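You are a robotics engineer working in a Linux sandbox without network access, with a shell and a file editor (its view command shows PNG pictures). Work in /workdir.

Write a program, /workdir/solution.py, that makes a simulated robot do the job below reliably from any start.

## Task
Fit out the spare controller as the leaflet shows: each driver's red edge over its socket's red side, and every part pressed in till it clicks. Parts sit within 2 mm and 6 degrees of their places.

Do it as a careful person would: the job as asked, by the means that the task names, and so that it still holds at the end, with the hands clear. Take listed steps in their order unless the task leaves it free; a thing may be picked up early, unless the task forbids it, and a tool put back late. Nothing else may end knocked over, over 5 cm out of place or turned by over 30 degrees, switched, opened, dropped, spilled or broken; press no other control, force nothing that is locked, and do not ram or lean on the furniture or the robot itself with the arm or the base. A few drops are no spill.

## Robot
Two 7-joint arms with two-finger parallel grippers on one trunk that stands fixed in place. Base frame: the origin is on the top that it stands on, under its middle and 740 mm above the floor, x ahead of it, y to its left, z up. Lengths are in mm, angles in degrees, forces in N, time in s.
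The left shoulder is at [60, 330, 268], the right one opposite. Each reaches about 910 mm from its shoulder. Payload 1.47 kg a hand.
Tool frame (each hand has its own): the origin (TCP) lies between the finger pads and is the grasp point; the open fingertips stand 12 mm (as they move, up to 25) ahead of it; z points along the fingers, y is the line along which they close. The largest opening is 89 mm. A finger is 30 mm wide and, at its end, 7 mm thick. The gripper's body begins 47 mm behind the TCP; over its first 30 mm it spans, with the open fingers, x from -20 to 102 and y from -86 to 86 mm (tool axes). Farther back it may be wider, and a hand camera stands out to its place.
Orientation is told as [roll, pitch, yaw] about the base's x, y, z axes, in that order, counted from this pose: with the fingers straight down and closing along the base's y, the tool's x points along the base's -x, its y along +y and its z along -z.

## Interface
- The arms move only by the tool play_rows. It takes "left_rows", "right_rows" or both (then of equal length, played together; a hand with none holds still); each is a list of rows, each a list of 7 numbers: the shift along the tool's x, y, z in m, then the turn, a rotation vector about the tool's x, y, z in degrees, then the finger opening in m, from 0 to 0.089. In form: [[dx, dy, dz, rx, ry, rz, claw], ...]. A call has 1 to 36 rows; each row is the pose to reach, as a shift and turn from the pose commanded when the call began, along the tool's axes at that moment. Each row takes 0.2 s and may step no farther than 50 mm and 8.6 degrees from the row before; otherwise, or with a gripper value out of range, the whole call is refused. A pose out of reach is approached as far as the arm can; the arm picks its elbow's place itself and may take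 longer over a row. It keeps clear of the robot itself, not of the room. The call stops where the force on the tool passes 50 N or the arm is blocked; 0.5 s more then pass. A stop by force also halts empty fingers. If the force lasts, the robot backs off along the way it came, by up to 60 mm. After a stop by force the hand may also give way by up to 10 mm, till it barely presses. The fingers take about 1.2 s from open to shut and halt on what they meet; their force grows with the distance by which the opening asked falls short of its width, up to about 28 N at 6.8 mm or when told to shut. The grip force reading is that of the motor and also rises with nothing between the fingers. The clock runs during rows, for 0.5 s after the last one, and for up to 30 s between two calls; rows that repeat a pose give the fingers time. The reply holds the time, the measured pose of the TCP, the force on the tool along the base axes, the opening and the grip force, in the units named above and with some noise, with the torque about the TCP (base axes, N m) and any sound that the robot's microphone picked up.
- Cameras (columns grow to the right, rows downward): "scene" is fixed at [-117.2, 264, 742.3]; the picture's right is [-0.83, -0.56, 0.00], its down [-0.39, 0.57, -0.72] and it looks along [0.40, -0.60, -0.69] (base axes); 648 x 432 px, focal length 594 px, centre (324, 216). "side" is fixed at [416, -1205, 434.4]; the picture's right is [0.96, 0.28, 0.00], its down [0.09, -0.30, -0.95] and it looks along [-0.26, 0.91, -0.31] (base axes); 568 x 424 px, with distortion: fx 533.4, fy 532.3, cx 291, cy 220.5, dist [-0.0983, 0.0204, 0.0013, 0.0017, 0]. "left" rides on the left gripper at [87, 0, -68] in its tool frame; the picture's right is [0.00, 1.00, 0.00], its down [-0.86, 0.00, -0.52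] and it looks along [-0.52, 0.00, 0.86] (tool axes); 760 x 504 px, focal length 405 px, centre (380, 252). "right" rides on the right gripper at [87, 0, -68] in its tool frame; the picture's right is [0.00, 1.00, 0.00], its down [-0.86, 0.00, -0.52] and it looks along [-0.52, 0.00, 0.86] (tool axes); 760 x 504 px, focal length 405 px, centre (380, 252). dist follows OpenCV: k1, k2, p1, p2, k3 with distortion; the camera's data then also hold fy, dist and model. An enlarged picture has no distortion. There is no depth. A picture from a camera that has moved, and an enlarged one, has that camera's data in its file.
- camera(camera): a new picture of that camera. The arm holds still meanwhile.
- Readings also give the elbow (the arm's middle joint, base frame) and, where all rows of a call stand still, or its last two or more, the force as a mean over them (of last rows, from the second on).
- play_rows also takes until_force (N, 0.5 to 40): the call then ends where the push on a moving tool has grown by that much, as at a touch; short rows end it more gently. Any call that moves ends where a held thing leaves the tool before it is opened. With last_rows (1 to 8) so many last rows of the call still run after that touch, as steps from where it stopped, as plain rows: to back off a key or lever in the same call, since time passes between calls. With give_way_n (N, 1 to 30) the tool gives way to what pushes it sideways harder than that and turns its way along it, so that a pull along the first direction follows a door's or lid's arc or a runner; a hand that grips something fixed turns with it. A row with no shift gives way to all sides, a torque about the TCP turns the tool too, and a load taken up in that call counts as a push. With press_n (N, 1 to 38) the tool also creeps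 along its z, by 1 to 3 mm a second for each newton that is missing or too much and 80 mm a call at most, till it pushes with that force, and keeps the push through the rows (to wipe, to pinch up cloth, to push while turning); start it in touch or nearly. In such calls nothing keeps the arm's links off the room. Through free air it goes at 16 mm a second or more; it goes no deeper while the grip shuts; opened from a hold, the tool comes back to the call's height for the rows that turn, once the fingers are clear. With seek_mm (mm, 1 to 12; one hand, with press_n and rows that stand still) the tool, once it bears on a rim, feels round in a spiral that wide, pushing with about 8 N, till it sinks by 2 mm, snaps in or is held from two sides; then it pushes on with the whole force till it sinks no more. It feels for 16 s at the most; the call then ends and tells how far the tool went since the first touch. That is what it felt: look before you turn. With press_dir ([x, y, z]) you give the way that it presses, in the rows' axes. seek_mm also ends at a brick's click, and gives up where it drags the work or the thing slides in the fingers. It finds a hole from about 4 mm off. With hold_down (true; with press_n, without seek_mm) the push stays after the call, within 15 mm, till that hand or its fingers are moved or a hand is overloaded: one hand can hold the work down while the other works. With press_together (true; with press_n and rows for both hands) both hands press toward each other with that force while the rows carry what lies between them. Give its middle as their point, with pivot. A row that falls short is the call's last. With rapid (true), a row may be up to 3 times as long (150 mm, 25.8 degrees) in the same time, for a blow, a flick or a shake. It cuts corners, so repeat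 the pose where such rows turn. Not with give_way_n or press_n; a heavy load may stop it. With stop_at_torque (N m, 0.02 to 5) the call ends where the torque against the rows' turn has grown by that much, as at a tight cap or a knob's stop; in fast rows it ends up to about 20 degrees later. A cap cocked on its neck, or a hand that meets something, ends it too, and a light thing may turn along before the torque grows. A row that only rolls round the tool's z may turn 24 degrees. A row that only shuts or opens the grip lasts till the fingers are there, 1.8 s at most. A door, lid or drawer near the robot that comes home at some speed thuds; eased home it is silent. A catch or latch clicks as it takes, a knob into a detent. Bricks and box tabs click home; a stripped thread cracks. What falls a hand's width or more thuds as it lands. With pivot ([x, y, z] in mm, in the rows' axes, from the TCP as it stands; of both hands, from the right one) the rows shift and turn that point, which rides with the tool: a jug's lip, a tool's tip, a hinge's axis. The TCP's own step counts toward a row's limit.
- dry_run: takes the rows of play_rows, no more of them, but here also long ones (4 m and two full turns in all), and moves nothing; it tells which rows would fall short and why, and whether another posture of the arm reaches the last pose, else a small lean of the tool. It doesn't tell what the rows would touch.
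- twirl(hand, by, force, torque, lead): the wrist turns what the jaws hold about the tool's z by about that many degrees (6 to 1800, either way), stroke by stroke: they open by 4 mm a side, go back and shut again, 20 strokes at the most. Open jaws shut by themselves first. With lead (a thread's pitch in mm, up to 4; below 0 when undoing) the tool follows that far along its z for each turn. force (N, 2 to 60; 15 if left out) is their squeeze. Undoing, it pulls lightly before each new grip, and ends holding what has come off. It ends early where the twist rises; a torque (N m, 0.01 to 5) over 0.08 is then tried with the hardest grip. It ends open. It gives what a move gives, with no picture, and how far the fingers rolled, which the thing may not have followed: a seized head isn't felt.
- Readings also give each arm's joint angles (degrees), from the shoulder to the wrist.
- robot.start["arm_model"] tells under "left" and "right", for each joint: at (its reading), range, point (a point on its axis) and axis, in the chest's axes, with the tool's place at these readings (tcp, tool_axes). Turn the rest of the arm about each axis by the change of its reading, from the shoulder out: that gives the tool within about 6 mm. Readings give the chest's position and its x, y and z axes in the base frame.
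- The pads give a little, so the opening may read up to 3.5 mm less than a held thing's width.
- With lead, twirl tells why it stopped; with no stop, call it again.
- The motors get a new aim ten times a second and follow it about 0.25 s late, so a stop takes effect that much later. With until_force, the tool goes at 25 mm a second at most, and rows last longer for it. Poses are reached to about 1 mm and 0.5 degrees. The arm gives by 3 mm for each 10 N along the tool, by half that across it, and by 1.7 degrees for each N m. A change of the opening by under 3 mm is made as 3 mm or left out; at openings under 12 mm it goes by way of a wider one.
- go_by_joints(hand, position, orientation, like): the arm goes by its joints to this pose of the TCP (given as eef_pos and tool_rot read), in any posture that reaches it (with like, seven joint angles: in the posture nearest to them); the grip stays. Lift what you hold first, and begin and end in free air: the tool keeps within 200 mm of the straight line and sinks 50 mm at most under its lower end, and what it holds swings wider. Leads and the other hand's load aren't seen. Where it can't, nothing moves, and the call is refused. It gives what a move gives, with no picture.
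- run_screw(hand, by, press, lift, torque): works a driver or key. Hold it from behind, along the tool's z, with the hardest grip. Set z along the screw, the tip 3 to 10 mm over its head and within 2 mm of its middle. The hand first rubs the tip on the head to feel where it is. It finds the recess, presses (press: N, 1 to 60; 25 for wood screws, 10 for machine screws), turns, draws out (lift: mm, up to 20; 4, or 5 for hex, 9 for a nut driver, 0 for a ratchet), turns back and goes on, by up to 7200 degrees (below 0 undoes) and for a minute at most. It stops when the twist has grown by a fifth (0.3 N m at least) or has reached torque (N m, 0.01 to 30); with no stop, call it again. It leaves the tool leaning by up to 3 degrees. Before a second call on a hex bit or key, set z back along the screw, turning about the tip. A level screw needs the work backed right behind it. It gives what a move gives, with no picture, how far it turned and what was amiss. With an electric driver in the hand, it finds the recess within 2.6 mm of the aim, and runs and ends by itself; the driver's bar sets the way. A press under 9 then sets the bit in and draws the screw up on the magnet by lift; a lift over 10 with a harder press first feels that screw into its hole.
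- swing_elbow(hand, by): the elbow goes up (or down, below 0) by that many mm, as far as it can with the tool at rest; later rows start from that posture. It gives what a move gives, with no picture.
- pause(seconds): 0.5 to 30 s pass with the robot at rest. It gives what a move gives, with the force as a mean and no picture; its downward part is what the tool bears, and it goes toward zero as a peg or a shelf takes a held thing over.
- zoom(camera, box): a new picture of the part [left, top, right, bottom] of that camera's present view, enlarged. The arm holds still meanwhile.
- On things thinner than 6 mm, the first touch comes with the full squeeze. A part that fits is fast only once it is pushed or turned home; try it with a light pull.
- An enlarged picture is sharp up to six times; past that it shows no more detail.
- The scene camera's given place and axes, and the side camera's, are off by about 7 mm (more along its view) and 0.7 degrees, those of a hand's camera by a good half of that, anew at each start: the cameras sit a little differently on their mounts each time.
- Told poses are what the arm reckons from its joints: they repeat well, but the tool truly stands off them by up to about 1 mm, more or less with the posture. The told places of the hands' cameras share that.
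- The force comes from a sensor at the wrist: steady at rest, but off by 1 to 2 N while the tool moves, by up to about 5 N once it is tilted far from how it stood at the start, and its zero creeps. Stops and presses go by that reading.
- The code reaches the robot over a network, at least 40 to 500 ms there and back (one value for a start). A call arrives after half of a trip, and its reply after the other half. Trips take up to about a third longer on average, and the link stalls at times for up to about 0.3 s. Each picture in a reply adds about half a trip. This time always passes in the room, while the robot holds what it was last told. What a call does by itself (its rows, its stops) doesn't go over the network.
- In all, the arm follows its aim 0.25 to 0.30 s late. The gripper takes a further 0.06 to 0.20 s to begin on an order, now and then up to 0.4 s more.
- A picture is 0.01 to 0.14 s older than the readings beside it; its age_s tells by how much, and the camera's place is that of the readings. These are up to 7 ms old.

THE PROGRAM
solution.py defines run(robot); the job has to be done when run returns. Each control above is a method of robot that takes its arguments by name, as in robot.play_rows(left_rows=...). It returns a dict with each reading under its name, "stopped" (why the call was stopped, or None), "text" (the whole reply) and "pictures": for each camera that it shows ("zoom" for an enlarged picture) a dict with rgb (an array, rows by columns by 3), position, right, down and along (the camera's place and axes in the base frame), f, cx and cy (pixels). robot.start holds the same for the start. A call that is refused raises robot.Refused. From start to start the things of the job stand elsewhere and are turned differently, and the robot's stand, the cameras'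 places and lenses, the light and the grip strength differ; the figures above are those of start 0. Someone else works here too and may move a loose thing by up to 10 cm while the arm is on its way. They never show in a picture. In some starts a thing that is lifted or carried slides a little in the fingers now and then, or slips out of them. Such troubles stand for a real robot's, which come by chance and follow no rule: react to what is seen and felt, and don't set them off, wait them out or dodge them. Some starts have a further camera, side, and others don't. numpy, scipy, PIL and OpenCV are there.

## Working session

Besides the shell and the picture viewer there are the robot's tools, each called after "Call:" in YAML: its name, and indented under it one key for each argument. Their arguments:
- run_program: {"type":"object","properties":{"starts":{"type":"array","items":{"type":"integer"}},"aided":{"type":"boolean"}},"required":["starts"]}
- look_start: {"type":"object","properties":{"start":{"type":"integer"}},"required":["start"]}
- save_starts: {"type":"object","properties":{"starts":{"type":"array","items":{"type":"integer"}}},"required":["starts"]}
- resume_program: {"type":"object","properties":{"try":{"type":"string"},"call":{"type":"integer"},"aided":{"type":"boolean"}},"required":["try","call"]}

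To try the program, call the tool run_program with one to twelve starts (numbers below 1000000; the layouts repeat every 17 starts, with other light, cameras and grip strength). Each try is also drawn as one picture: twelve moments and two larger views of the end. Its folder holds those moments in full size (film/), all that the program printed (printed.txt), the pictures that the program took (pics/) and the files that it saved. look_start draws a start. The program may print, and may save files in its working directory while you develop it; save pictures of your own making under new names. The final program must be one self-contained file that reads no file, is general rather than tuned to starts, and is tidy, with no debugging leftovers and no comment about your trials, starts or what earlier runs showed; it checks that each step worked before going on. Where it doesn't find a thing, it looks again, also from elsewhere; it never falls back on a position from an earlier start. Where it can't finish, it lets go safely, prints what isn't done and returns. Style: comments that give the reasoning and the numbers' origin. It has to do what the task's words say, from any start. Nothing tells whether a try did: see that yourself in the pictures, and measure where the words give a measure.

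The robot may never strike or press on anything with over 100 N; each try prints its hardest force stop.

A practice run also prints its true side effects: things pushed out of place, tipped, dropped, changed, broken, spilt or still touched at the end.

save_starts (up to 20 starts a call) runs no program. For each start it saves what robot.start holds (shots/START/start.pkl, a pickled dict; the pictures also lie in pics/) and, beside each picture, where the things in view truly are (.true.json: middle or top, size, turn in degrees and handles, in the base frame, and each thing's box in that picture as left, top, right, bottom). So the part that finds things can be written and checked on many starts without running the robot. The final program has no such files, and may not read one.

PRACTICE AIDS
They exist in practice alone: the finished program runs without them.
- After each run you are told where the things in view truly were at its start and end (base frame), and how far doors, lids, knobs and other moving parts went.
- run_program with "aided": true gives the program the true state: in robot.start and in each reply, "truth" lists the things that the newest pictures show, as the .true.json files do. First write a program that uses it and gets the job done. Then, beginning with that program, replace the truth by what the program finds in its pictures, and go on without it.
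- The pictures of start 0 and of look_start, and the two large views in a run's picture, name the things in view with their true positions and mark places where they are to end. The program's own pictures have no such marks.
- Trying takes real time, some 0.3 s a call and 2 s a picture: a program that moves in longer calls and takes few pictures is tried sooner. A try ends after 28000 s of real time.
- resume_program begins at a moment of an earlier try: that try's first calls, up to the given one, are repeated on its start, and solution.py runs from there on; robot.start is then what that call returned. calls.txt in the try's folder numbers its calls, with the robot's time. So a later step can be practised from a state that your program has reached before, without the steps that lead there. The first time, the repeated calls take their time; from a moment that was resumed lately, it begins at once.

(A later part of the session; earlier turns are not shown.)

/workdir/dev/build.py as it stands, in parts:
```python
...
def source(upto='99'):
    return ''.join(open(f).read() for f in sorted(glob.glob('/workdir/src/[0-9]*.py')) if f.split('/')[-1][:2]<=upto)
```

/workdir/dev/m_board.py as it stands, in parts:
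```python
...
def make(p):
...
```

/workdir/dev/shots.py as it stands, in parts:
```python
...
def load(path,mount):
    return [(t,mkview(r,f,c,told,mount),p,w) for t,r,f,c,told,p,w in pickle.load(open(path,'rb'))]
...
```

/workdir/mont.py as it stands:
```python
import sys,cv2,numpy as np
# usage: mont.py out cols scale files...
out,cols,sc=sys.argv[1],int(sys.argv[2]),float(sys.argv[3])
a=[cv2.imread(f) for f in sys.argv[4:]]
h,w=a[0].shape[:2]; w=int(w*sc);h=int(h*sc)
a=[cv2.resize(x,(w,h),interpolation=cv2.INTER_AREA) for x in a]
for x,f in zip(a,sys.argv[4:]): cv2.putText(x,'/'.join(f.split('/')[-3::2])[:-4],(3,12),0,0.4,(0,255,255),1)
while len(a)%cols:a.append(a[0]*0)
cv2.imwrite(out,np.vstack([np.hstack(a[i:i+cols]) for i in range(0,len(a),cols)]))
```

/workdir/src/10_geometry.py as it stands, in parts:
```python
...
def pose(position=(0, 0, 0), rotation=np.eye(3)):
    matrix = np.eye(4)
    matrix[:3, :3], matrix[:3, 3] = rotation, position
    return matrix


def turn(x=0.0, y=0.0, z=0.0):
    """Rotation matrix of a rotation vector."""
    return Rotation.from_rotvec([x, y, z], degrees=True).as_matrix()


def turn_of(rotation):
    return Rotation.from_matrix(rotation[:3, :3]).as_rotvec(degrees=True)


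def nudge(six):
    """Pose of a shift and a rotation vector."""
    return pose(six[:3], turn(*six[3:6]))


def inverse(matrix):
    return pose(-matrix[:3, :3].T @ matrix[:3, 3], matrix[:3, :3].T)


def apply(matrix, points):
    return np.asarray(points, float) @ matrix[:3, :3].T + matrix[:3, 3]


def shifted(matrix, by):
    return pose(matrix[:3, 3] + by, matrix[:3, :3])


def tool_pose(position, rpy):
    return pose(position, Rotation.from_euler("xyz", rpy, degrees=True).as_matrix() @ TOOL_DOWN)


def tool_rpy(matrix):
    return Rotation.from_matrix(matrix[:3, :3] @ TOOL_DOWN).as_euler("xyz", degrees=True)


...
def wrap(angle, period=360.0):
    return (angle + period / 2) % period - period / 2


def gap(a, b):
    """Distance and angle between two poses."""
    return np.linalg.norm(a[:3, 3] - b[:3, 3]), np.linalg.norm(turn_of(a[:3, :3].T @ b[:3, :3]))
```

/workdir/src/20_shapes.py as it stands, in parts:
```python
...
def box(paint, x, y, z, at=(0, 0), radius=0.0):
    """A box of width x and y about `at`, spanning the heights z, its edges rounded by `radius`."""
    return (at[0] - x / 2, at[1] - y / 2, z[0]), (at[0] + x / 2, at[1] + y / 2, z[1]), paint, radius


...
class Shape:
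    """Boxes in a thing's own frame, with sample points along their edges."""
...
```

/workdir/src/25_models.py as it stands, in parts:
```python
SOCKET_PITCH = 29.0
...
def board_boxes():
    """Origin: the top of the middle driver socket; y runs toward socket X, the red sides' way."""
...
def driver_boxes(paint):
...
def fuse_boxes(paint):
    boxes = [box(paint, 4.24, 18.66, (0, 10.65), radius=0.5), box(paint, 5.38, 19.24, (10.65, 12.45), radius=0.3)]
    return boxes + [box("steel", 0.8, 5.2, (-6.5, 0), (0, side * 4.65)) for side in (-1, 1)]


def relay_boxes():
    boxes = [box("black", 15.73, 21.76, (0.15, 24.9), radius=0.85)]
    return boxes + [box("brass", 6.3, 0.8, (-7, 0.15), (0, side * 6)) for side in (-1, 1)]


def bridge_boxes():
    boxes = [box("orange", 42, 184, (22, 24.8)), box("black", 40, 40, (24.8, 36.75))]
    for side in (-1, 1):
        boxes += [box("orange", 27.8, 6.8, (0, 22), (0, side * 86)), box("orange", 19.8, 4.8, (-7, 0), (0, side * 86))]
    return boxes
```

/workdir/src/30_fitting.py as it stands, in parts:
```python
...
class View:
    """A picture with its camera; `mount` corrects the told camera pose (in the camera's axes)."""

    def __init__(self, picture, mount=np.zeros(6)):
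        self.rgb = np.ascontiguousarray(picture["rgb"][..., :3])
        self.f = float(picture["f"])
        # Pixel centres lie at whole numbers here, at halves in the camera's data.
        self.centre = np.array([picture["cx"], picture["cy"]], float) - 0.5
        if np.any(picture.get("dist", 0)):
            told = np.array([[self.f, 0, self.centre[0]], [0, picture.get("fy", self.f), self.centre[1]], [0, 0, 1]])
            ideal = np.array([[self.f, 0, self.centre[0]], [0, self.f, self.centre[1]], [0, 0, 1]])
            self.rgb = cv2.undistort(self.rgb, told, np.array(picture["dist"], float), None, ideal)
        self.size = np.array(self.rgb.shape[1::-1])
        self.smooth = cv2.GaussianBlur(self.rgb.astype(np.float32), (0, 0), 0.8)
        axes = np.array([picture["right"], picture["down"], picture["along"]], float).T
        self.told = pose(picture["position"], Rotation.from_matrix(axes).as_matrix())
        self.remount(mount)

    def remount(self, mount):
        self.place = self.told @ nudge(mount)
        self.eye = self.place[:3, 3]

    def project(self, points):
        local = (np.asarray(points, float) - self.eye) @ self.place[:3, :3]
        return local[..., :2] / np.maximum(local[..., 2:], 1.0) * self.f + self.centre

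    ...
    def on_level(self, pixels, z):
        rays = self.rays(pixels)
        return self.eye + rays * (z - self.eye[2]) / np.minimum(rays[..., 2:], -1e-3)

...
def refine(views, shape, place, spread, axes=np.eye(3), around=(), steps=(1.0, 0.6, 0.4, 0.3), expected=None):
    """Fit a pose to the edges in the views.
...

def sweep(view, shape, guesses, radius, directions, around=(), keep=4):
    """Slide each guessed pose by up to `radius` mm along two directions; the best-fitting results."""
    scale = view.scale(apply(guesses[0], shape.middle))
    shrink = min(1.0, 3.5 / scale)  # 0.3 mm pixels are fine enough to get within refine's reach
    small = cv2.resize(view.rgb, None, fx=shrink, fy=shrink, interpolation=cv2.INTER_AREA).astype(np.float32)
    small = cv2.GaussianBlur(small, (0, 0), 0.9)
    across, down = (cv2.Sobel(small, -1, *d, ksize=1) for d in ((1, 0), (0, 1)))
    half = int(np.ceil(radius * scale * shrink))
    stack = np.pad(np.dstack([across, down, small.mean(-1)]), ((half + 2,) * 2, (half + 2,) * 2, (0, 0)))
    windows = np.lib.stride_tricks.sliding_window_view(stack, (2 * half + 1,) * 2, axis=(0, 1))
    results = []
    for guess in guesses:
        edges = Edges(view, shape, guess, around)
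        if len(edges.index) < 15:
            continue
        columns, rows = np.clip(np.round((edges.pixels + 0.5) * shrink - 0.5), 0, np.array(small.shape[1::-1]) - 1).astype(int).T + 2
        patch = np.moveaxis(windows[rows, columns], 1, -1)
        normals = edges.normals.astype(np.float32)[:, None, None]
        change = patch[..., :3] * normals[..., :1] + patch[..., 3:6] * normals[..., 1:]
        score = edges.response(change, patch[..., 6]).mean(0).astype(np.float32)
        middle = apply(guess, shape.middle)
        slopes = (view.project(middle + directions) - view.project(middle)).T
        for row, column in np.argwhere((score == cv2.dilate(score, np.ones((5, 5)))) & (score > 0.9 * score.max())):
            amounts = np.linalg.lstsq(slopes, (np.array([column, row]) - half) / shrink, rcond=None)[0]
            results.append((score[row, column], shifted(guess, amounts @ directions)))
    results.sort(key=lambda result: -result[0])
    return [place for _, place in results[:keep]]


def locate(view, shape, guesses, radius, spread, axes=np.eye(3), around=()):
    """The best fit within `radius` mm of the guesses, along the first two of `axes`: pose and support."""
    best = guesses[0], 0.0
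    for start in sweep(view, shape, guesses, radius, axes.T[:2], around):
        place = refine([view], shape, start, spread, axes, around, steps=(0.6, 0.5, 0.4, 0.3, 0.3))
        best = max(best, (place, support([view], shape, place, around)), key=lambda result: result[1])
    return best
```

```bash
cd /workdir && cat dev/x5.py dev/logwrap.py dev/make.py dev/build.py dev/shots.py dev/m_fingers.py dev/lg.sh dev/fitmodel.py; python3 dev/truth.py | cut -c1-260
```

```text
def run(robot):
    robot=Spy(robot); h=Hand(robot); h.mount=np.array([-0.25,2.4,1.83,0.25,0.13,0.11])+[.4,0,0,0,0,0]; shots=[]
    def Z(tag,pts,m):
        v=h.zoom(np.array(pts,float).reshape(-1,3),m); shots.append((tag,v,h.pose.copy(),h.width)); return v
    h.move(tool_pose([260,-330,330],[0,0,0]))
    h.read(robot.go_by_joints(hand='right',position=[260,-330,330],orientation=[0,0,180],like=[95,-30,-80,150,125,-45,-110])); h.aim=h.pose
    G=tool_pose([0,0,0],[0,0,180])
    BOARD=Shape(board_boxes()); B=pose([275.2,-306.5,20.2])
    ST=Shape([box('stand',400,400,(-1,12))]),pose([280,-470,0])
    for name,sh,at,yaw,w,bite,legs,seat,off,miss in [('driver',Shape(driver_boxes('gold')),[189,-130,10],0,10,6,6,[0,-29,0],0,[1.1,0]),('red',Shape(fuse_boxes('red')),[283,-473,12.5],-18,19,3.5,6.5,[-56,62,.5],0,[1.3,0]),('yellow',Shape(fuse_boxes('yellow')),[239,-458,12.5],-18,19,3.5,6.5,[-56,-14,.5],-6,[0,-1.2]),('relay',Shape(relay_boxes()),[326,-487,12.5],-18,22,11,7,[-56,-54,.5],-6,[0,0])]:
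        log('=====',name)
        T=pose(at,turn(z=yaw)); grip=shifted(G,[off,0,bite+fingertips(w)]); A=[ST] if name!='driver' else []
        h.opening=w+14
        h.move(pose([h.pose[0,3],h.pose[1,3],130],h.aim[:3,:3]),shifted(T@grip,[0,0,70]),shifted(T@grip,[0,0,33]),rest=1)
        v=Z(name+'pick',apply(T,sh.corners),10)
        T,s=locate(v,sh,[T],4,[3,3,.3,.3,.3,3],around=A+[(Shape(finger_boxes(h.width),99),h.pose)]); log(name,T[:3,3],turn_of(T),s)
        T=pose(T[:3,3],turn(z=yaw_of(T))); grasp=T@grip
        h.move(shifted(grasp,[0,0,20])); h.move(grasp,stride=5,until_force=4)
        Z(name+'around',apply(T,sh.corners),10)
        h.jaws(0); Z(name+'gripped',apply(T,sh.corners),10)
        held=inverse(h.pose)@T
        h.move(shifted(grasp,[0,0,12]),stride=2,until_force=20); h.move(shifted(grasp,[0,0,55]),stride=10,rest=1); Z(name+'lifted',apply(h.pose@held,sh.corners),10)
        def measure(tag):
            nonlocal held,B
            goal=B@pose(seat)
            v=Z(name+tag,np.r_[apply(goal,sh.corners),apply(h.pose@held,sh.corners)],14)
            F=(Shape(finger_boxes(h.width),99),h.pose)
            T,s=locate(v,sh,[h.pose@held],2,[1.5,1.5,1.5,.3,1,.3],around=[F]); held=inverse(h.pose)@T
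            B,s2=locate(v,BOARD,[B],3,[2,2,2,.3,.3,.5],around=[F,(sh,T)])
            rel=inverse(B@pose(seat))@T
            log('  REL',rel[:3,3],turn_of(rel),round(s,2),round(s2,2),'held',held[:3,3],'B',B[:3,3],turn_of(B))
        at=lambda z: B@pose(seat)@pose([*miss,z])@inverse(held)
        h.move(at(65),at(legs+12),rest=1); measure('hover')
        h.move(at(legs+4),stride=4,rest=1); measure('hover')
        h.move(pose(at(2.5)[:3,3],h.aim[:3,:3]),stride=1,until_force=3,rest=1); measure('touch')
        h.move(h.aim,rest=2,press_n=10,seek_mm=3); h.aim=h.pose; measure('sought')
        for z in range(16):
            r=h.read(robot.play_rows(right_rows=[[0,0,.001,0,0,0,0]]*2))
            if h.force[2]>40 or 'heard' in r['text']: break
        h.aim=h.pose; measure('home')
        h.jaws(w+8); Z(name+'open',apply(B@pose(seat),sh.corners),14); h.move(shifted(h.pose,[0,0,35]),stride=10)
        Z(name+'seated',apply(B@pose(seat),sh.corners),14)
    h.jaws(89)
    for yaw in (180,215,250,145,110):
        h.move(tool_pose([250,-305,100],[0,0,yaw]),rest=1)
        for name,seat in (('driver',[0,-29,8]),('red',[-56,62,6]),('yellow',[-56,-14,6]),('relay',[-56,-54,12])):
            Z(name+'seated',apply(B,seat),30)
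        if yaw==250: h.move(tool_pose([250,-305,100],[0,0,180]))
    pickle.dump([(t,v.rgb,v.f,v.centre,v.told,p,w) for t,v,p,w in shots],open('shots.pkl','wb'))
import pickle


# ================= dev only
import pickle as _pickle, time as _time
np.set_printoptions(precision=2, suppress=True, linewidth=170)
_LOG = open('log.txt', 'w')
def log(*a):
    print(*a, file=_LOG, flush=True)
class Spy:
    def __init__(s, robot):
        s._r = robot; s.start = robot.start; s.Refused = robot.Refused; s.n = 0; s.shots = []; s.verbose = True
    def __getattr__(s, name):
        f = getattr(s._r, name)
        def call(**kw):
            s.n += 1
            opts = {k: (v if not k.endswith('rows') or k == 'last_rows' else f"{len(v)}x..{np.array(v[-1])*[1e3,1e3,1e3,1,1,1,1e3]}") for k, v in kw.items()}
            try:
                r = f(**kw)
            except Exception as e:
                log(f'#{s.n} {name} {opts} REFUSED {e}'); raise
            if name in ('camera', 'zoom'):
                log(f'#{s.n} {name} {kw.get("camera")}')
            elif name == 'dry_run':
                log(f'#{s.n} dry {opts} -> {r["text"][:260]!r}')
            else:
                known = ('time_s', 'left_', 'right_', 'chest')
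                extra = [l for l in r['text'].split('\n') if not l.startswith(known)]
                log(f'#{s.n} {name} {opts} t={r.get("time_s")} p={r["right_eef_pos"]} r={r["right_tool_rot"]} F={r["right_contact_force"]} T={r["right_torque"]} w={r["right_width"]} g={r["right_grip_force"]} q={np.round(r["right_joint angles"]).astype(int).tolist()} stop={r["stopped"]} {extra}')
            return r
        return call
import sys; sys.path.insert(0,'/workdir/dev')
from build import source
s=source()
if len(sys.argv)>1:
    s+=open('/workdir/dev/logwrap.py').read()+open(sys.argv[1]).read()
else: s=s.rstrip()+'\n'
open('/workdir/solution.py','w').write(s)
compile(s,'solution.py','exec')
import glob,sys,types
def source(upto='99'):
    return ''.join(open(f).read() for f in sorted(glob.glob('/workdir/src/[0-9]*.py')) if f.split('/')[-1][:2]<=upto)
import sys,pickle; sys.path.insert(0,'/workdir/dev')
exec(open('/workdir/dev/fitmodel.py').read().replace("source('30')","source()").rsplit('S=pickle',1)[0])
def mkview(rgb,f,centre,told,mount):
    return View(dict(rgb=rgb,f=f,cx=centre[0]+.5,cy=centre[1]+.5,position=told[:3,3],right=told[:3,0],down=told[:3,1],along=told[:3,2]),mount)
def load(path,mount):
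    return [(t,mkview(r,f,c,told,mount),p,w) for t,r,f,c,told,p,w in pickle.load(open(path,'rb'))]
M0=np.array([-0.25,2.4,1.83,0.25,0.13,0.11])
exec(open('/workdir/dev/m_seated.py').read().split("def fuse(p)")[0])
import json,glob
def loadpic(f):
    d=json.load(open(f[:-4]+'.json')); d['rgb']=cv2.imread(f)[...,::-1]; return d
if __name__=='__main__':
    st=pickle.load(open('shots/0/start.pkl','rb'))
    ON=inverse(tool_pose(st['right_eef_pos'],st['right_tool_rot']))@View(st['pictures']['right']).told; print(ON)
    print(json.load(open('runs/005_start0/pics/004_right.json')))
    obs=[]
    for f in sorted(glob.glob('runs/005_start0/pics/*_right.png'))[1:]:
        v=View(loadpic(f),M); obs.append((v,v.told@inverse(ON),[]))
    def fing(p,w=88.8):
        tip=fingertips(w); b=[]
        for s in (-1,1):
            b+=[box('finger',p['pw'],p['pt'],(tip-p['p1'],tip-p['p0']),(0,s*(w+p['pt'])/2+s*p['in'])),box('finger',p['w'],p['t']-p['pt'],(tip-p['l1'],tip-p['l0']),(0,s*(w+p['pt']+p['t'])/2+s*p['in'])),box('finger',p['rw'],p['rt']-p['t'],(tip-75,tip-p['r0']),(0,s*(w+p['rt']+p['t'])/2+s*p['in']))]
        return b
    par={'in':0,'pw':30,'pt':2,'p0':1.5,'p1':38,'w':32,'t':7,'l0':1,'l1':39,'rw':26,'rt':13,'r0':15}
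    p,sh,D=fit2(obs,fing,par,('in',),steps=(1.5,1,1,.8,.6,.5,.4,.3,.3),sig=(.01,.5,.01,.01,.01,.01))
    ims=[draw(v,sh,T@D)[252:] for v,T,A in obs[:1]]+[cv2.convertScaleAbs(obs[0][0].rgb[252:,:,::-1],alpha=2.5)]
    sheet(ims,'pics/a.png',1,2)
grep -v ' zoom \| camera ' $1 | sed -e "s/play_rows {'right_rows': //" -e 's/\["right joints allow[^"]*"/[/' -e 's/ q=\[[^]]*\]//' -e 's/ T=\[[^]]*\]//' -e "s/'[0-9]*x\.\.\[[^]]*\]'//" -e 's/stop=None//' -e 's/(right hand): the force on the tool changed by as much as was asked/FORCE/' -e "s,; the commanded pose now lies.*,," | cut -c1-${2:-200}
import sys,pickle; sys.path.insert(0,'/workdir/dev')
from build import source
exec(source('30'))
np.set_printoptions(precision=2,suppress=True,linewidth=160)
def draw(view,shape,place,around=(),img=None):
    im=view.rgb[...,::-1].copy() if img is None else img
    e=Edges(view,shape,place,around)
    if not len(e.index): return im
    o,w=e.match(view,0.3)
    t=e.normals[:,::-1]*[1,-1]*e.reach[:,None]*0.6
    for p,d,ww in zip(e.pixels,t,w):
        cv2.line(im,tuple(np.round((p-d)*16).astype(int)),tuple(np.round((p+d)*16).astype(int)),(0,255,0) if ww>0.2 else (255,0,255),1,cv2.LINE_AA,4)
    return im
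def sheet(ims,out,cols=2,sc=1):
    ims=[cv2.resize(i,None,fx=sc,fy=sc,interpolation=cv2.INTER_AREA) for i in ims]
    while len(ims)%cols: ims.append(ims[0]*0)
    cv2.imwrite(out,np.vstack([np.hstack(ims[i:i+cols]) for i in range(0,len(ims),cols)]))
def fit(views,make,par,place,fixed=(),steps=(1.5,1,1,.7,.5,.4,.3,.25),spacing=1.0,mount=None,freemount=False,vs=(0.3,0.05),posesig=(9,9,9,.01,.01,9),around=()):
    """joint fit of model parameters, one pose and small per-view camera nudges"""
    keys=[k for k in par if k not in fixed]; nk=len(keys)
    x=np.r_[[par[k] for k in keys],np.zeros(6),mount,np.zeros(6*len(views))]; x0=x.copy()
    sig=np.r_[[3]*nk,posesig,([4]*3+[.5]*3) if freemount else [1e-3]*6,([vs[0]]*3+[vs[1]]*3)*len(views)]
    def un(x):
        p={**par,**dict(zip(keys,x))}; b=make(p)
        for i,v in enumerate(views): v.remount(x[nk+6:nk+12]+x[nk+12+6*i:nk+18+6*i])
        return p,b,place@nudge(x[nk:nk+6])
    for within in steps:
        p,b,T=un(x); sh=Shape(b,spacing); F=[]
        for v in views:
            e=Edges(v,sh,T,around)
            if len(e.index): F.append((v,e,*e.match(v,within)))
        w=np.concatenate([f[3] for f in F])
        def err(x):
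            p,b,T=un(x); lo=np.array([q[0] for q in b]);hi=np.array([q[1] for q in b]); P=apply(T,lo[sh.owner]+sh.share*(hi-lo)[sh.owner])
            return np.concatenate([misfit(v,e,P[e.index],o) for v,e,o,_ in F])
        r=err(x); J=np.array([(err(x+d)-r)/.001 for d in np.eye(len(x))*.001]).T
        dx=np.zeros(len(x))
        for _ in range(6):
            tr=w/(1+((r+J@dx)/(.25*within))**2)/.15**2
            dx=-np.linalg.solve(J.T@(J*tr[:,None])+np.diag(sig**-2.),J.T@(tr*r)+(x-x0)/sig**2)
        x=x+dx
    p,b,T=un(x); r=err(x)
    print('rms',np.median(abs(r[w>.2]))*1.48,'pose',T[:3,3],turn_of(T),'mount',x[nk+6:nk+12])
    print({k:round(float(v),2) for k,v in p.items()})
    return p,Shape(b,spacing),T,x[nk+6:nk+12],x[nk+12:].reshape(-1,6)
S=pickle.load(open('/workdir/runs/008_start0/shots.pkl','rb'))
0: B(137,-131,0) B(188,-80,0) B(241,-130,0) G(189,-130,0) G(136,-81,0) r(283,-473,-18) b(195,-444,-18) y(239,-458,-18) R(326,-487,-18) BR(391,-396,-1) 
1: B(232,-239,4) B(281,-186,4) B(336,-232,4) G(284,-236,4) G(229,-190,4) r(375,-568,17) b(287,-595,17) y(331,-581,17) R(419,-555,17) BR(377,-378,30) L(588,-387,-5) 
2: B(181,-239,-6) B(238,-195,-6) B(284,-251,-6) G(232,-245,-6) G(186,-190,-6) r(304,-584,-23) b(219,-548,-23) y(261,-566,-23) R(346,-602,-23) BR(369,-406,3) L(539,-379,8) 
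3: B(241,-240,-10) B(301,-199,-10) B(343,-258,-10) G(292,-249,-10) G(250,-190,-10) r(171,-607,-14) b(81,-584,-14) y(126,-596,-14) R(215,-618,-14) BR(314,-430,-18) 
4: B(193,-248,-5) B(249,-203,-5) B(297,-257,-5) G(245,-252,-5) G(198,-198,-5) r(336,-573,-2) b(244,-569,-2) y(290,-571,-2) R(382,-575,-2) BR(375,-411,-9) 
5: B(134,-230,-11) B(194,-191,-11) B(236,-250,-11) G(185,-240,-11) G(143,-181,-11) r(234,-578,4) b(142,-585,4) y(188,-582,4) R(280,-575,4) BR(342,-405,0) 
6: B(284,-258,-1) B(337,-209,-1) B(388,-260,-1) G(336,-259,-1) G(285,-208,-1) r(207,-599,-1) b(115,-597,-1) y(161,-598,-1) R(253,-600,-1) BR(366,-442,-31) 
7: B(180,-141,-11) B(241,-102,-11) B(282,-161,-11) G(231,-151,-11) G(189,-92,-11) r(307,-525,-24) b(223,-487,-24) y(265,-506,-24) R(349,-544,-24) BR(331,-320,2) 
8: B(139,-252,-8) B(197,-209,-8) B(242,-266,-8) G(190,-259,-8) G(146,-202,-8) r(182,-569,10) b(92,-585,10) y(137,-577,10) R(228,-561,10) BR(383,-342,-27) 
9: B(254,-244,5) B(302,-189,5) B(358,-235,5) G(306,-239,5) G(250,-194,5) r(341,-579,26) b(258,-619,26) y(299,-599,26) R(382,-559,26) BR(372,-414,11) 
10: B(148,-250,3) B(197,-198,3) B(252,-245,3) G(200,-248,3) G(145,-200,3) r(249,-606,26) b(166,-646,26) y(207,-626,26) R(290,-586,26) BR(312,-438,-18) 
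11: B(237,-239,-13) B(299,-202,-13) B(338,-262,-13) G(287,-250,-13) G(248,-190,-13) r(343,-568,17) b(255,-596,17) y(299,-582,17) R(387,-555,17) BR(353,-401,-4) 
12: B(182,-256,13) B(222,-196,13) B(284,-233,13) G(233,-244,13) G(171,-207,13) r(262,-615,9) b(171,-630,9) y(216,-623,9) R(307,-608,9) BR(361,-401,13) 
13: B(266,-244,-8) B(325,-202,-8) B(369,-259,-8) G(318,-251,-8) G(273,-195,-8) r(279,-589,-19) b(192,-559,-19) y(236,-574,-19) R(323,-604,-19) BR(377,-396,13) 
14: B(141,-159,8) B(185,-103,8) B(244,-145,8) G(192,-152,8) G(134,-110,8) r(283,-516,-25) b(199,-477,-25) y(241,-497,-25) R(325,-535,-25) BR(352,-299,-2) L(558,-315,16) 
15: B(177,-263,-7) B(235,-219,-7) B(280,-275,-7) G(229,-269,-7) G(183,-213,-7) r(203,-611,-8) b(112,-598,-8) y(157,-605,-8) R(248,-618,-8) BR(347,-493,-17) 
16: B(138,-142,-10) B(198,-102,-10) B(241,-160,-10) G(189,-151,-10) G(147,-93,-10) r(313,-465,20) b(226,-497,20) y(270,-481,20) R(356,-450,20) BR(358,-294,11) L(561,-298,5) 
```

View /workdir/start0/pics/000_scene.png

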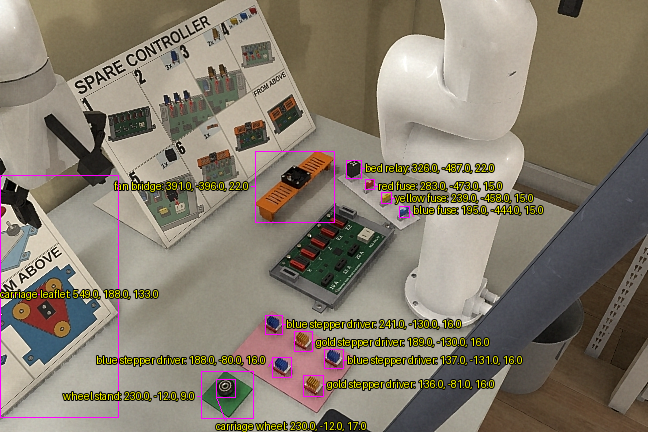

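```bash
cd /workdir && ls runs/005_start3 runs/005_start3/pics; python3 mont.py /tmp/ov.png 3 0.75 runs/005_start0/pics/004_right.png runs/005_start3/pics/004_right.png runs/005_start8/pics/004_right.png runs/006_start10/pics/004_right.png runs/005_start1/pics/004_right.png runs/005_start7/pics/004_right.png
```

```text
runs/005_start3:
calls.txt
film
film.png
pics
printed.txt
solution.py

runs/005_start3/pics:
000_left.json
000_left.png
000_right.json
000_right.png
000_scene.json
000_scene.png
000_side.json
000_side.png
004_right.json
004_right.png
006_right.json
006_right.png
009_right.json
009_right.png
011_right.json
011_right.png
012_zoom.json
012_zoom.png
015_right.json
015_right.png
016_zoom.json
016_zoom.png
018_right.json
018_right.png
019_zoom.json
019_zoom.png
```

View /tmp/ov.png

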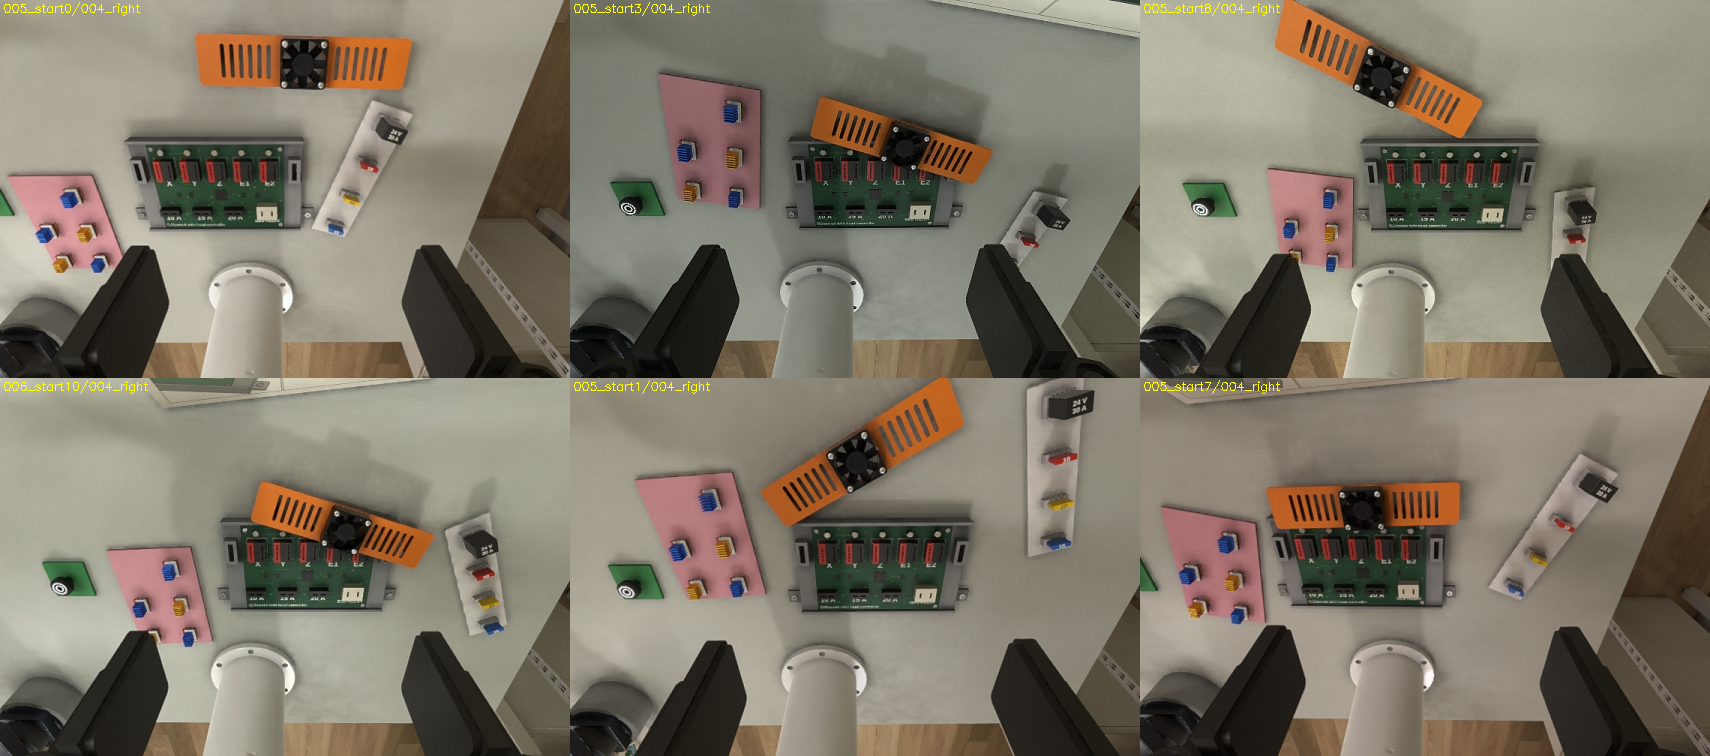

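```bash
cd /workdir && mkdir -p old && cp -r src old/src_ctx2
python3 - <<'E'
import re
p='/workdir/src/30_fitting.py'; s=open(p).read()
s=s.replace('''    """A picture with its camera; `mount` corrects the told camera pose (in the camera's axes)."""

    def __init__(self, picture, mount=np.zeros(6)):''','''    """A picture of the hand's camera, which stands at `place` (x right, y down, z along the view)."""

    def __init__(self, picture, place):''')
s=s.replace('''        if np.any(picture.get("dist", 0)):
            told = np.array([[self.f, 0, self.centre[0]], [0, picture.get("fy", self.f), self.centre[1]], [0, 0, 1]])
            ideal = np.array([[self.f, 0, self.centre[0]], [0, self.f, self.centre[1]], [0, 0, 1]])
            self.rgb = cv2.undistort(self.rgb, told, np.array(picture["dist"], float), None, ideal)
''','''        if np.any(picture.get("dist", 0)):
            told, ideal = (np.array([[self.f, 0, self.centre[0]], [0, fy, self.centre[1]], [0, 0, 1]])
                           for fy in (picture.get("fy", self.f), self.f))
            self.rgb = cv2.undistort(self.rgb, told, np.array(picture["dist"], float), None, ideal)
''')
s=s.replace('''        axes = np.array([picture["right"], picture["down"], picture["along"]], float).T
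        self.told = pose(picture["position"], Rotation.from_matrix(axes).as_matrix())
        self.remount(mount)

    def remount(self, mount):
        self.place = self.told @ nudge(mount)
        self.eye = self.place[:3, 3]
''','''        self.place = place

    @property
    def eye(self):
        return self.place[:3, 3]
''')
s=s.replace('''def sweep(view, shape, guesses, radius, directions, around=(), keep=4):
    """Slide each guessed pose by up to `radius` mm along two directions; the best-fitting results."""
    scale = view.scale(apply(guesses[0], shape.middle))
    shrink = min(1.0, 3.5 / scale)  # 0.3 mm pixels are fine enough to get within refine's reach
''','''def sweep(view, shape, guesses, radius, grain, directions, around=(), keep=5):
    """Slide each guessed pose by up to `radius` mm along two directions, in steps of `grain`; the best results."""
    scale = view.scale(apply(guesses[0], shape.middle))
    shrink = min(1.0, 1 / (grain * scale))
''')
s=s.replace('''    best = guesses[0], 0.0
    for start in sweep(view, shape, guesses, radius, axes.T[:2], around):
        place = refine([view], shape, start, spread, axes, around, steps=(0.6, 0.5, 0.4, 0.3, 0.3))
''','''    best = guesses[0], 0.0
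    grain = max(0.3, radius / 14)
    for start in sweep(view, shape, guesses, radius, grain, axes.T[:2], around):
        place = refine([view], shape, start, spread, axes, around, steps=np.geomspace(2.5 * grain, 0.3, 6))
''')
open(p,'w').write(s)
p='/workdir/src/25_models.py'; s=open(p).read()
s=s.replace('19.8, 4.8, (-7, 0)','19.8, 4.8, (-6.5, 0)')
open(p,'w').write(s)
E
cat > src/40_hand.py <<'E'
# ---------------------------------------------------------------- the hand

class Trouble(Exception):
    """A step did not work; the message says what was seen or felt."""


def upright(x, y, z, yaw=180.0):
    """A tool pose with the fingers down. At a yaw of 180 the camera is on the side away from the robot's column."""
    return tool_pose([x, y, z], [0, 0, yaw])


HUB = upright(260, -330, 330)  # free air in front of the right shoulder, higher than the leaflet
TRAVEL_LEVEL = 115.0  # what hangs from the fingers (57 mm at most) then clears the fitted relay (46 mm)
# Joint angles at the hub. With the wrist flipped (first two) the hand comes 100 mm nearer to the robot's column.
POSTURES = ([95, -30, -80, 150, 125, -45, -110], [-95, -30, 80, 150, -125, -45, 110], [-70, -74, 29, 139, 30, 111, -50])


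def fingertips(opening):
    """How far the tips stand ahead of the TCP: 55 mm links swing them from 12 (open) to 25 mm."""
    return np.sqrt(55.0 ** 2 - (opening / 2 - 9.0) ** 2) - 30.0


def finger_shape(opening):
    """Pad, plate and rib of each finger, in the tool frame."""
    layers = (29.5, 0, 2.3, (-38.1, -1)), (30.5, 2.3, 7.2, (-39.1, -1.6)), (18, 7.2, 13.4, (-75, -12))
    return Shape([box("finger", width, outer - inner, fingertips(opening) + np.array(heights),
                      (0, side * (opening + inner + outer) / 2))
                  for side in (-1, 1) for width, inner, outer, heights in layers])


def between(a, b, share):
    return pose(a[:3, 3] + share * (b[:3, 3] - a[:3, 3]), a[:3, :3] @ turn(*share * turn_of(inverse(a) @ b)))


def raised(place, level):
    return shifted(place, [0, 0, max(level - place[2, 3], 0)])


class Hand:
    """The right hand and its camera.

    Each arrival scatters by about 0.25 mm and 0.25 degrees round the commanded pose. So moves start from
    the commanded pose (`aim`); chasing the measured one (`pose`) would add one scatter to the next."""

    def __init__(self, robot):
        self.robot = robot
        self.read(robot.start)
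        self.aim, self.opening = self.pose, min(self.width, 89.0)
        self.holding = False
        told = robot.start["pictures"]["right"]
        axes = Rotation.from_matrix(np.array([told["right"], told["down"], told["along"]]).T).as_matrix()
        self.lens = View(told, pose(told["position"], axes))
        self.lens_on_tool = inverse(self.pose) @ self.lens.place

    def read(self, reply):
        self.pose = tool_pose(reply["right_eef_pos"], reply["right_tool_rot"])
        self.width = reply["right_width"]
        self.force = np.array(reply["right_contact_force"])
        return reply

    # Moving

    def rows(self, places):
        offsets = [inverse(self.aim) @ place for place in places]
        return [[*map(float, o[:3, 3] / 1000), *map(float, turn_of(o)), self.opening / 1000] for o in offsets]

    def play(self, places, **options):
        reply = self.read(self.robot.play_rows(right_rows=self.rows(places), **options))
        if "press_n" in options:
            self.aim = self.pose
        elif reply["stopped"]:
            # The commanded pose stays on the rows' line, as far along as the tool got.
            line = [between(a, b, s) for a, b in zip([self.aim, *places], places) for s in np.linspace(0, 1, 11)]
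            self.aim = min(line, key=lambda place: sum(gap(place, self.pose)))
        else:
            self.aim = places[-1]
        return reply

    def move(self, *targets, stride=40.0, **options):
        """Along straight lines through the targets, `stride` mm a row. Tells whether it got there unstopped."""
        places = []
        for a, b in zip([self.aim, *targets], targets):
            distance, angle = gap(a, b)
            count = int(max(distance / stride, angle / 7.5)) + 1
            places += [between(a, b, step / count) for step in range(1, count + 1)]
        for first in range(0, len(places), 22):  # 22 rows turn by less than half a circle
            stopped = self.play(places[first:first + 22], **options)["stopped"]
            if stopped:
                break
        distance, angle = gap(self.aim, self.pose)
        self.aim = shifted(self.aim, (self.pose - self.aim)[:3, 3] * (1 if distance > 2.5 else 0.25))
        if angle > 0.6:
            self.aim = pose(self.aim[:3, 3], self.pose[:3, :3])
        self.check_hold()
        return not stopped

    def check_hold(self):
        if self.holding and self.width < self.holding - 4:
            self.holding = False
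            raise Trouble("it slipped out of the fingers")

    def push(self, way, step, limit, zero):
        """Press on along `way` till the force is `limit` N above `zero`, or something clicks. Tells whether it clicked.

        The arm gives 3 mm for each 10 N, so steps set the force more finely than a stop that comes 0.25 s late."""
        for _ in range(int((0.3 * limit + 6) / step)):
            if (zero - self.force) @ way >= limit:
                break
            if self.play([shifted(self.aim, way * step)] * 2).get("heard"):
                return True
        return False

    def jaws(self, opening):
        self.opening, self.holding = float(opening), False
        self.play([self.aim])

    def reaches(self, *places):
        return "every row is in reach" in self.robot.dry_run(right_rows=self.rows(places))["text"]

    def take_posture(self, posture):
        try:
            self.read(self.robot.go_by_joints(hand="right", position=HUB[:3, 3].tolist(),
                                              orientation=tool_rpy(HUB).tolist(), like=posture))
        except self.robot.Refused:
            return
        self.aim = self.pose
        self.check_hold()

    def travel(self, *choices):
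        """Go up, across and down to the first pose of a choice, all of whose poses are in reach. Tells which.

        Where none is, the arm tries again from the hub, in one posture after another."""
        for posture in (None, *POSTURES):
            if posture:
                self.retire()
                self.take_posture(posture)
            for index, places in enumerate(choices):
                level = max(TRAVEL_LEVEL, min(self.aim[2, 3], places[0][2, 3]))
                route = raised(self.aim, level), raised(places[0], level), places[0]
                if self.reaches(*route, *places[1:]):
                    if not self.move(*route):
                        raise Trouble("the arm was stopped on its way")
                    return index
        raise Trouble("it is out of reach")

    def retire(self):
        self.move(raised(self.aim, TRAVEL_LEVEL), pose(HUB[:3, 3], self.aim[:3, :3]))

    # Looking

    def fingers(self):
        return finger_shape(self.width), self.pose

    def look(self):
        picture = self.robot.camera(camera="right")["pictures"]["right"]
        return View(picture, self.pose @ self.lens_on_tool)

    def zoom(self, points, margin):
        """An enlarged picture that holds these points and so many mm around them."""
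        self.lens.place = self.pose @ self.lens_on_tool
        pixels, room = self.lens.project(points), margin * self.lens.scale(points)[:, None]
        low, high = (pixels - room).min(0), (pixels + room).max(0)
        half = self.lens.size / 2 * np.clip(((high - low) / self.lens.size).max(), 1 / 6, 1)
        middle = np.clip((low + high) / 2, half, self.lens.size - half)
        reply = self.read(self.robot.zoom(camera="right", box=[float(v) for v in (*(middle - half), *(middle + half))]))
        return View(reply["pictures"]["zoom"], self.pose @ self.lens_on_tool)

    def calibrate(self):
        """The camera sits about 4 mm and 0.4 degrees off its told place. The open fingers in its picture show how."""
        view = self.look()
        shape, place = self.fingers()
        seen, score = locate(view, shape, [place], 9, [4, 4, 4, 0.2, 0.2, 0.2], view.place[:3, :3])
        if score > 0.4:
            self.lens_on_tool = inverse(seen) @ view.place
        return score > 0.4


E
cat > src/50_parts.py <<'E'
# ---------------------------------------------------------------- the parts and the leaflet

class Kind:
    """A kind of part, and how to handle it. Heights count from its origin.

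    width  what the fingers close on, along its y
    bite   the fingertips' height in the grip; `back` shifts the grip along x, to let the camera see past the part
    aside  a shift along y that puts its legs on the rim of their holes
    level  its origin's height where it is laid out
    depth  how far a picture may overrule a known height: plain blocks look up to 2 mm nearer or farther than they are"""

    def __init__(self, name, boxes, paint, width, bite, aside, level, depth, back=0.0, period=180):
        self.name, self.shape, self.paint = name, Shape(boxes), paint
        self.width, self.bite, self.back, self.aside = width, bite, back, aside
        self.level, self.depth, self.period = level, depth, period
        self.legs, self.top = -self.shape.low[:, 2].min(), self.shape.high[:, 2].max()

    def grip(self, lean=0.0):
        """The tool's pose in the part's frame; a leaning finger's low corner has to clear the part's own rim."""
        tips = pose([self.back, 0, self.bite + 11 * abs(np.sin(np.radians(lean)))], turn(y=lean))
        return tips @ upright(0, 0, fingertips(self.width))


def driver(paint):
    return Kind(paint + " driver", driver_boxes(paint), paint, 9.9, 6.0, 2.2, 10.0, 3.0, period=360)


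def fuse(paint):
    return Kind(paint + " fuse", fuse_boxes(paint), paint, 19.2, 3.5, 3.3, 12.7, 0.3)


BOARD = Shape(board_boxes())
BLUE_DRIVER, GOLD_DRIVER = driver("blue"), driver("gold")
RELAY = Kind("relay", relay_boxes(), "black", 22.0, 11.0, 2.5, 12.7, 0.3, back=-6.0)
BRIDGE = Kind("fan bridge", bridge_boxes(), "orange", 40.0, 27.0, 3.5, 6.5, 3.0)

# The leaflet's steps in their order: what goes where, in the board's frame.
LEAFLET = (
    (BLUE_DRIVER, "socket X", (0, 2 * SOCKET_PITCH, 0)),
    (BLUE_DRIVER, "socket Y", (0, SOCKET_PITCH, 0)),
    (BLUE_DRIVER, "socket Z", (0, 0, 0)),
    (GOLD_DRIVER, "socket E1", (0, -SOCKET_PITCH, 0)),
    (GOLD_DRIVER, "socket E2", (0, -2 * SOCKET_PITCH, 0)),
    (fuse("red"), "the 10 A holder", (-56, 62, 0.5)),
    (fuse("blue"), "the 15 A holder", (-56, 24, 0.5)),
    (fuse("yellow"), "the 20 A holder", (-56, -14, 0.5)),
    (RELAY, "its socket", (-56, -54, 0.5)),
    (BRIDGE, "its posts", (0, 0, 0.5)),
)


class Part:
    def __init__(self, kind, where, seat):
        self.kind, self.shape = kind, kind.shape
        self.name, self.seat = f"{kind.name} in {where}", pose(seat)
        self.place = None  # where it was last seen lying loose
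        self.home = False


E
cat > src/60_search.py <<'E'
# ---------------------------------------------------------------- finding things by colour

WORK_AREA = (20, -760), (540, -10)  # the table within the right arm's reach, as corners in x and y
# Hue (degrees), least saturation and greatest brightness of each paint, with the table balanced to a white of 1.
COLOURS = {"blue": ((200, 245), 0.45, 9), "gold": ((31, 46), 0.6, 9), "yellow": ((44, 62), 0.55, 9),
           "orange": ((17, 31), 0.62, 9), "red": ((-12, 12), 0.5, 9), "green": ((115, 175), 0.25, 0.75),
           "black": ((-180, 180), 0.0, 0.42)}


def patches(view, paint, level, least):
    """Patches of a paint of at least so many mm2, largest first, as rectangles on a level: middle, sides, yaw."""
    rows, columns = np.indices(view.rgb.shape[:2])
    points = view.on_level(np.dstack([columns, rows]), level)
    table = np.all((points[..., :2] > WORK_AREA[0]) & (points[..., :2] < WORK_AREA[1]), axis=-1)
    bright = table & (view.smooth.sum(-1) > 0.6 * np.median(view.smooth[table].sum(-1)))
    balanced = view.smooth / np.median(view.smooth[bright], axis=0)
    hue, saturation, value = cv2.split(cv2.cvtColor(balanced.astype(np.float32), cv2.COLOR_RGB2HSV))
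    hues, vivid, brightest = COLOURS[paint]
    mask = (np.abs(wrap(hue - np.mean(hues))) <= np.ptp(hues) / 2) & (saturation >= vivid) & (value < brightest)
    if paint == "black":
        mask &= saturation < 0.3
    mask = cv2.morphologyEx((mask & table).astype(np.uint8), cv2.MORPH_CLOSE, np.ones((3, 3)))
    count, labels = cv2.connectedComponents(mask)
    areas = np.bincount(labels.ravel(), view.scale(points).ravel() ** -2.0, count)
    found = []
    for label in sorted(np.flatnonzero(areas[1:] > least) + 1, key=lambda label: -areas[label]):
        middle, sides, yaw = cv2.minAreaRect(points[labels == label][:, :2].astype(np.float32))
        found.append((np.array([*middle, level]), sorted(sides), wrap(yaw + 90 * (sides[0] > sides[1]), 180)))
    return found


E
cat > /tmp/t1.py <<'E'
import sys,json,glob; sys.path.insert(0,'/workdir/dev')
from build import source
exec(source('60'))
np.set_printoptions(precision=0,suppress=True,linewidth=200)
def lp(f):
    d=json.load(open(f[:-4]+'.json')); d['rgb']=cv2.imread(f)[...,::-1]
    return View(d,pose(d['position'],Rotation.from_matrix(np.array([d['right'],d['down'],d['along']]).T).as_matrix()))
import time
for k in (0,3,8,10,13):
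    v=lp(glob.glob(f'/workdir/runs/00[56]_start{k}/pics/004_right.png')[0]); t=time.time()
    print(k)
    for paint,level,least in (('blue',21,25),('gold',21,25),('yellow',19,25),('red',19,25),('orange',31,500),('green',12,1500),('black',25,150)):
        print('  ',paint,[(m[:2].round().astype(int).tolist(),np.round(s).astype(int).tolist(),round(y)) for m,s,y in patches(v,paint,level,least)])
    print(time.time()-t)
E
python3 /tmp/t1.py
```

```text
0
   blue [([190, -78], [15, 28], 40), ([242, -129], [18, 20], 90), ([138, -129], [15, 29], 55), ([199, -443], [10, 20], -17)]
   gold [([138, -79], [14, 27], 46), ([190, -129], [14, 25], 46), ([244, -457], [2, 17], -22)]
   yellow [([240, -458], [7, 21], -28)]
   red [([280, -297], [8, 27], 87), ([280, -239], [9, 28], 86), ([280, -268], [8, 27], 87), ([280, -356], [7, 27], 88), ([280, -327], [7, 27], 88), ([286, -467], [6, 9], -20)]
   orange [([395, -341], [41, 74], -1), ([392, -451], [41, 72], -1)]
   green [([252, -304], [111, 148], 0)]
   black [([72, -596], [102, 212], -52), ([72, -167], [102, 210], 51), ([290, -298], [47, 162], 0), ([391, -397], [40, 42], 90), ([185, -720], [11, 84], -37), ([206, -312], [5, 172], 0), ([320, -282], [3, 125], 0), ([327, -487], [17, 33], -26), ([228, -320], [13, 26], 0), ([229, -282], [16, 25], 10), ([228, -245], [13, 23], -4), ([252, -307], [14, 15], 90), ([230, -708], [11, 40], -64)]
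0.49574708938598633
3
   blue [([303, -200], [15, 21], 81), ([243, -240], [13, 23], 79), ([345, -257], [12, 19], 78)]
   gold [([293, -249], [11, 14], 78), ([249, -188], [8, 15], 74), ([256, -196], [5, 12], 79)]
   yellow []
   red [([280, -340], [7, 27], 89), ([280, -369], [7, 26], 89), ([172, -604], [8, 28], -26), ([281, -398], [6, 26], -89), ([276, -426], [6, 16], -87), ([274, -455], [8, 10], 75)]
   orange [([332, -378], [44, 76], -19), ([299, -481], [44, 73], -18)]
   green [([251, -404], [112, 149], 0)]
   black [([73, -167], [102, 213], 52), ([74, -583], [99, 206], -54), ([299, -428], [52, 71], 81), ([287, -367], [40, 62], 0), ([217, -617], [23, 51], -42), ([209, -403], [11, 181], 1), ([69, -46], [22, 69], -27), ([299, -339], [32, 58], 44), ([329, -465], [4, 82], -18), ([228, -343], [18, 23], -4), ([230, -380], [16, 25], 3), ([231, -417], [14, 25], 0), ([252, -404], [14, 15], -89), ([241, -122], [18, 23], -41)]
0.45169520378112793
8
   blue [([195, -211], [14, 25], 82), ([240, -267], [10, 22], 80), ([137, -253], [10, 26], 80)]
   gold [([188, -260], [10, 24], 80), ([151, -208], [8, 8], 90)]
   yellow []
   red [([276, -458], [9, 26], 89), ([276, -429], [8, 26], 89), ([180, -573], [15, 22], 12), ([276, -400], [7, 28], 88), ([276, -342], [7, 27], 89), ([276, -371], [7, 27], 89)]
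   orange [([406, -292], [41, 72], -27), ([356, -392], [43, 74], -27)]
   green [([247, -407], [112, 150], 0)]
   black [([65, -171], [98, 185], 53), ([67, -590], [97, 186], -54), ([286, -378], [46, 123], 0), ([377, -340], [41, 43], 64), ([286, -478], [40, 54], -78), ([225, -566], [27, 46], -53), ([317, -406], [5, 180], 0), ([204, -406], [9, 182], 0), ([279, -446], [26, 32], 90), ([224, -420], [15, 27], -6), ([224, -345], [19, 23], 3), ([225, -383], [18, 26], 7), ([229, -461], [26, 34], -1), ([248, -406], [14, 15], -88), ([237, -124], [20, 22], -46)]
0.4576387405395508
10
   blue [([196, -200], [15, 22], -89), ([251, -247], [14, 21], -88), ([165, -652], [18, 21], 28), ([146, -253], [13, 25], 89)]
   gold [([198, -250], [12, 21], 90), ([209, -628], [9, 18], 28)]
   yellow [([205, -633], [17, 20], 30)]
   red [([247, -612], [14, 21], 26), ([277, -343], [7, 27], 89), ([278, -401], [7, 27], 88), ([277, -372], [7, 27], 88), ([272, -430], [6, 15], -86), ([269, -460], [7, 11], 90)]
   orange [([326, -388], [45, 75], -18), ([293, -494], [45, 74], -18)]
   green [([247, -408], [112, 150], 0)]
   black [([67, -167], [100, 196], 52), ([68, -592], [99, 191], -53), ([293, -435], [56, 70], 75), ([288, -359], [47, 83], 2), ([212, -408], [32, 182], -3), ([289, -592], [30, 36], -60), ([227, -384], [18, 27], 8), ([227, -422], [13, 27], 0), ([228, -462], [24, 35], -8), ([327, -465], [4, 71], -18), ([248, -407], [14, 16], -88)]
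0.4285616874694824
13
   blue [([323, -202], [14, 19], 80), ([265, -243], [12, 22], 78), ([366, -258], [12, 17], 79), ([195, -546], [7, 15], -31)]
   gold [([272, -193], [13, 21], 75), ([316, -250], [11, 18], 79)]
   yellow [([234, -566], [6, 25], -26)]
   red [([277, -451], [8, 26], 89), ([277, -367], [7, 26], 89), ([277, -395], [7, 27], 87), ([277, -338], [6, 26], 89), ([276, -423], [7, 26], 88), ([279, -575], [5, 14], -25)]
   orange [([386, -446], [40, 71], 12), ([362, -340], [40, 71], 12)]
   green [([248, -401], [109, 146], 0)]
   black [([73, -175], [96, 199], 54), ([75, -572], [94, 198], -55), ([370, -394], [39, 42], -78), ([284, -425], [40, 52], 0), ([287, -341], [46, 48], -65), ([288, -470], [37, 49], -79), ([316, -400], [4, 175], 0), ([285, -386], [38, 40], 2), ([205, -400], [9, 178], 0), ([319, -596], [16, 41], -23), ([225, -341], [19, 22], -2), ([238, -122], [18, 21], -48), ([227, -377], [14, 25], 23), ([249, -400], [13, 15], -89), ([227, -415], [11, 25], 5)]
0.4320099353790283
```

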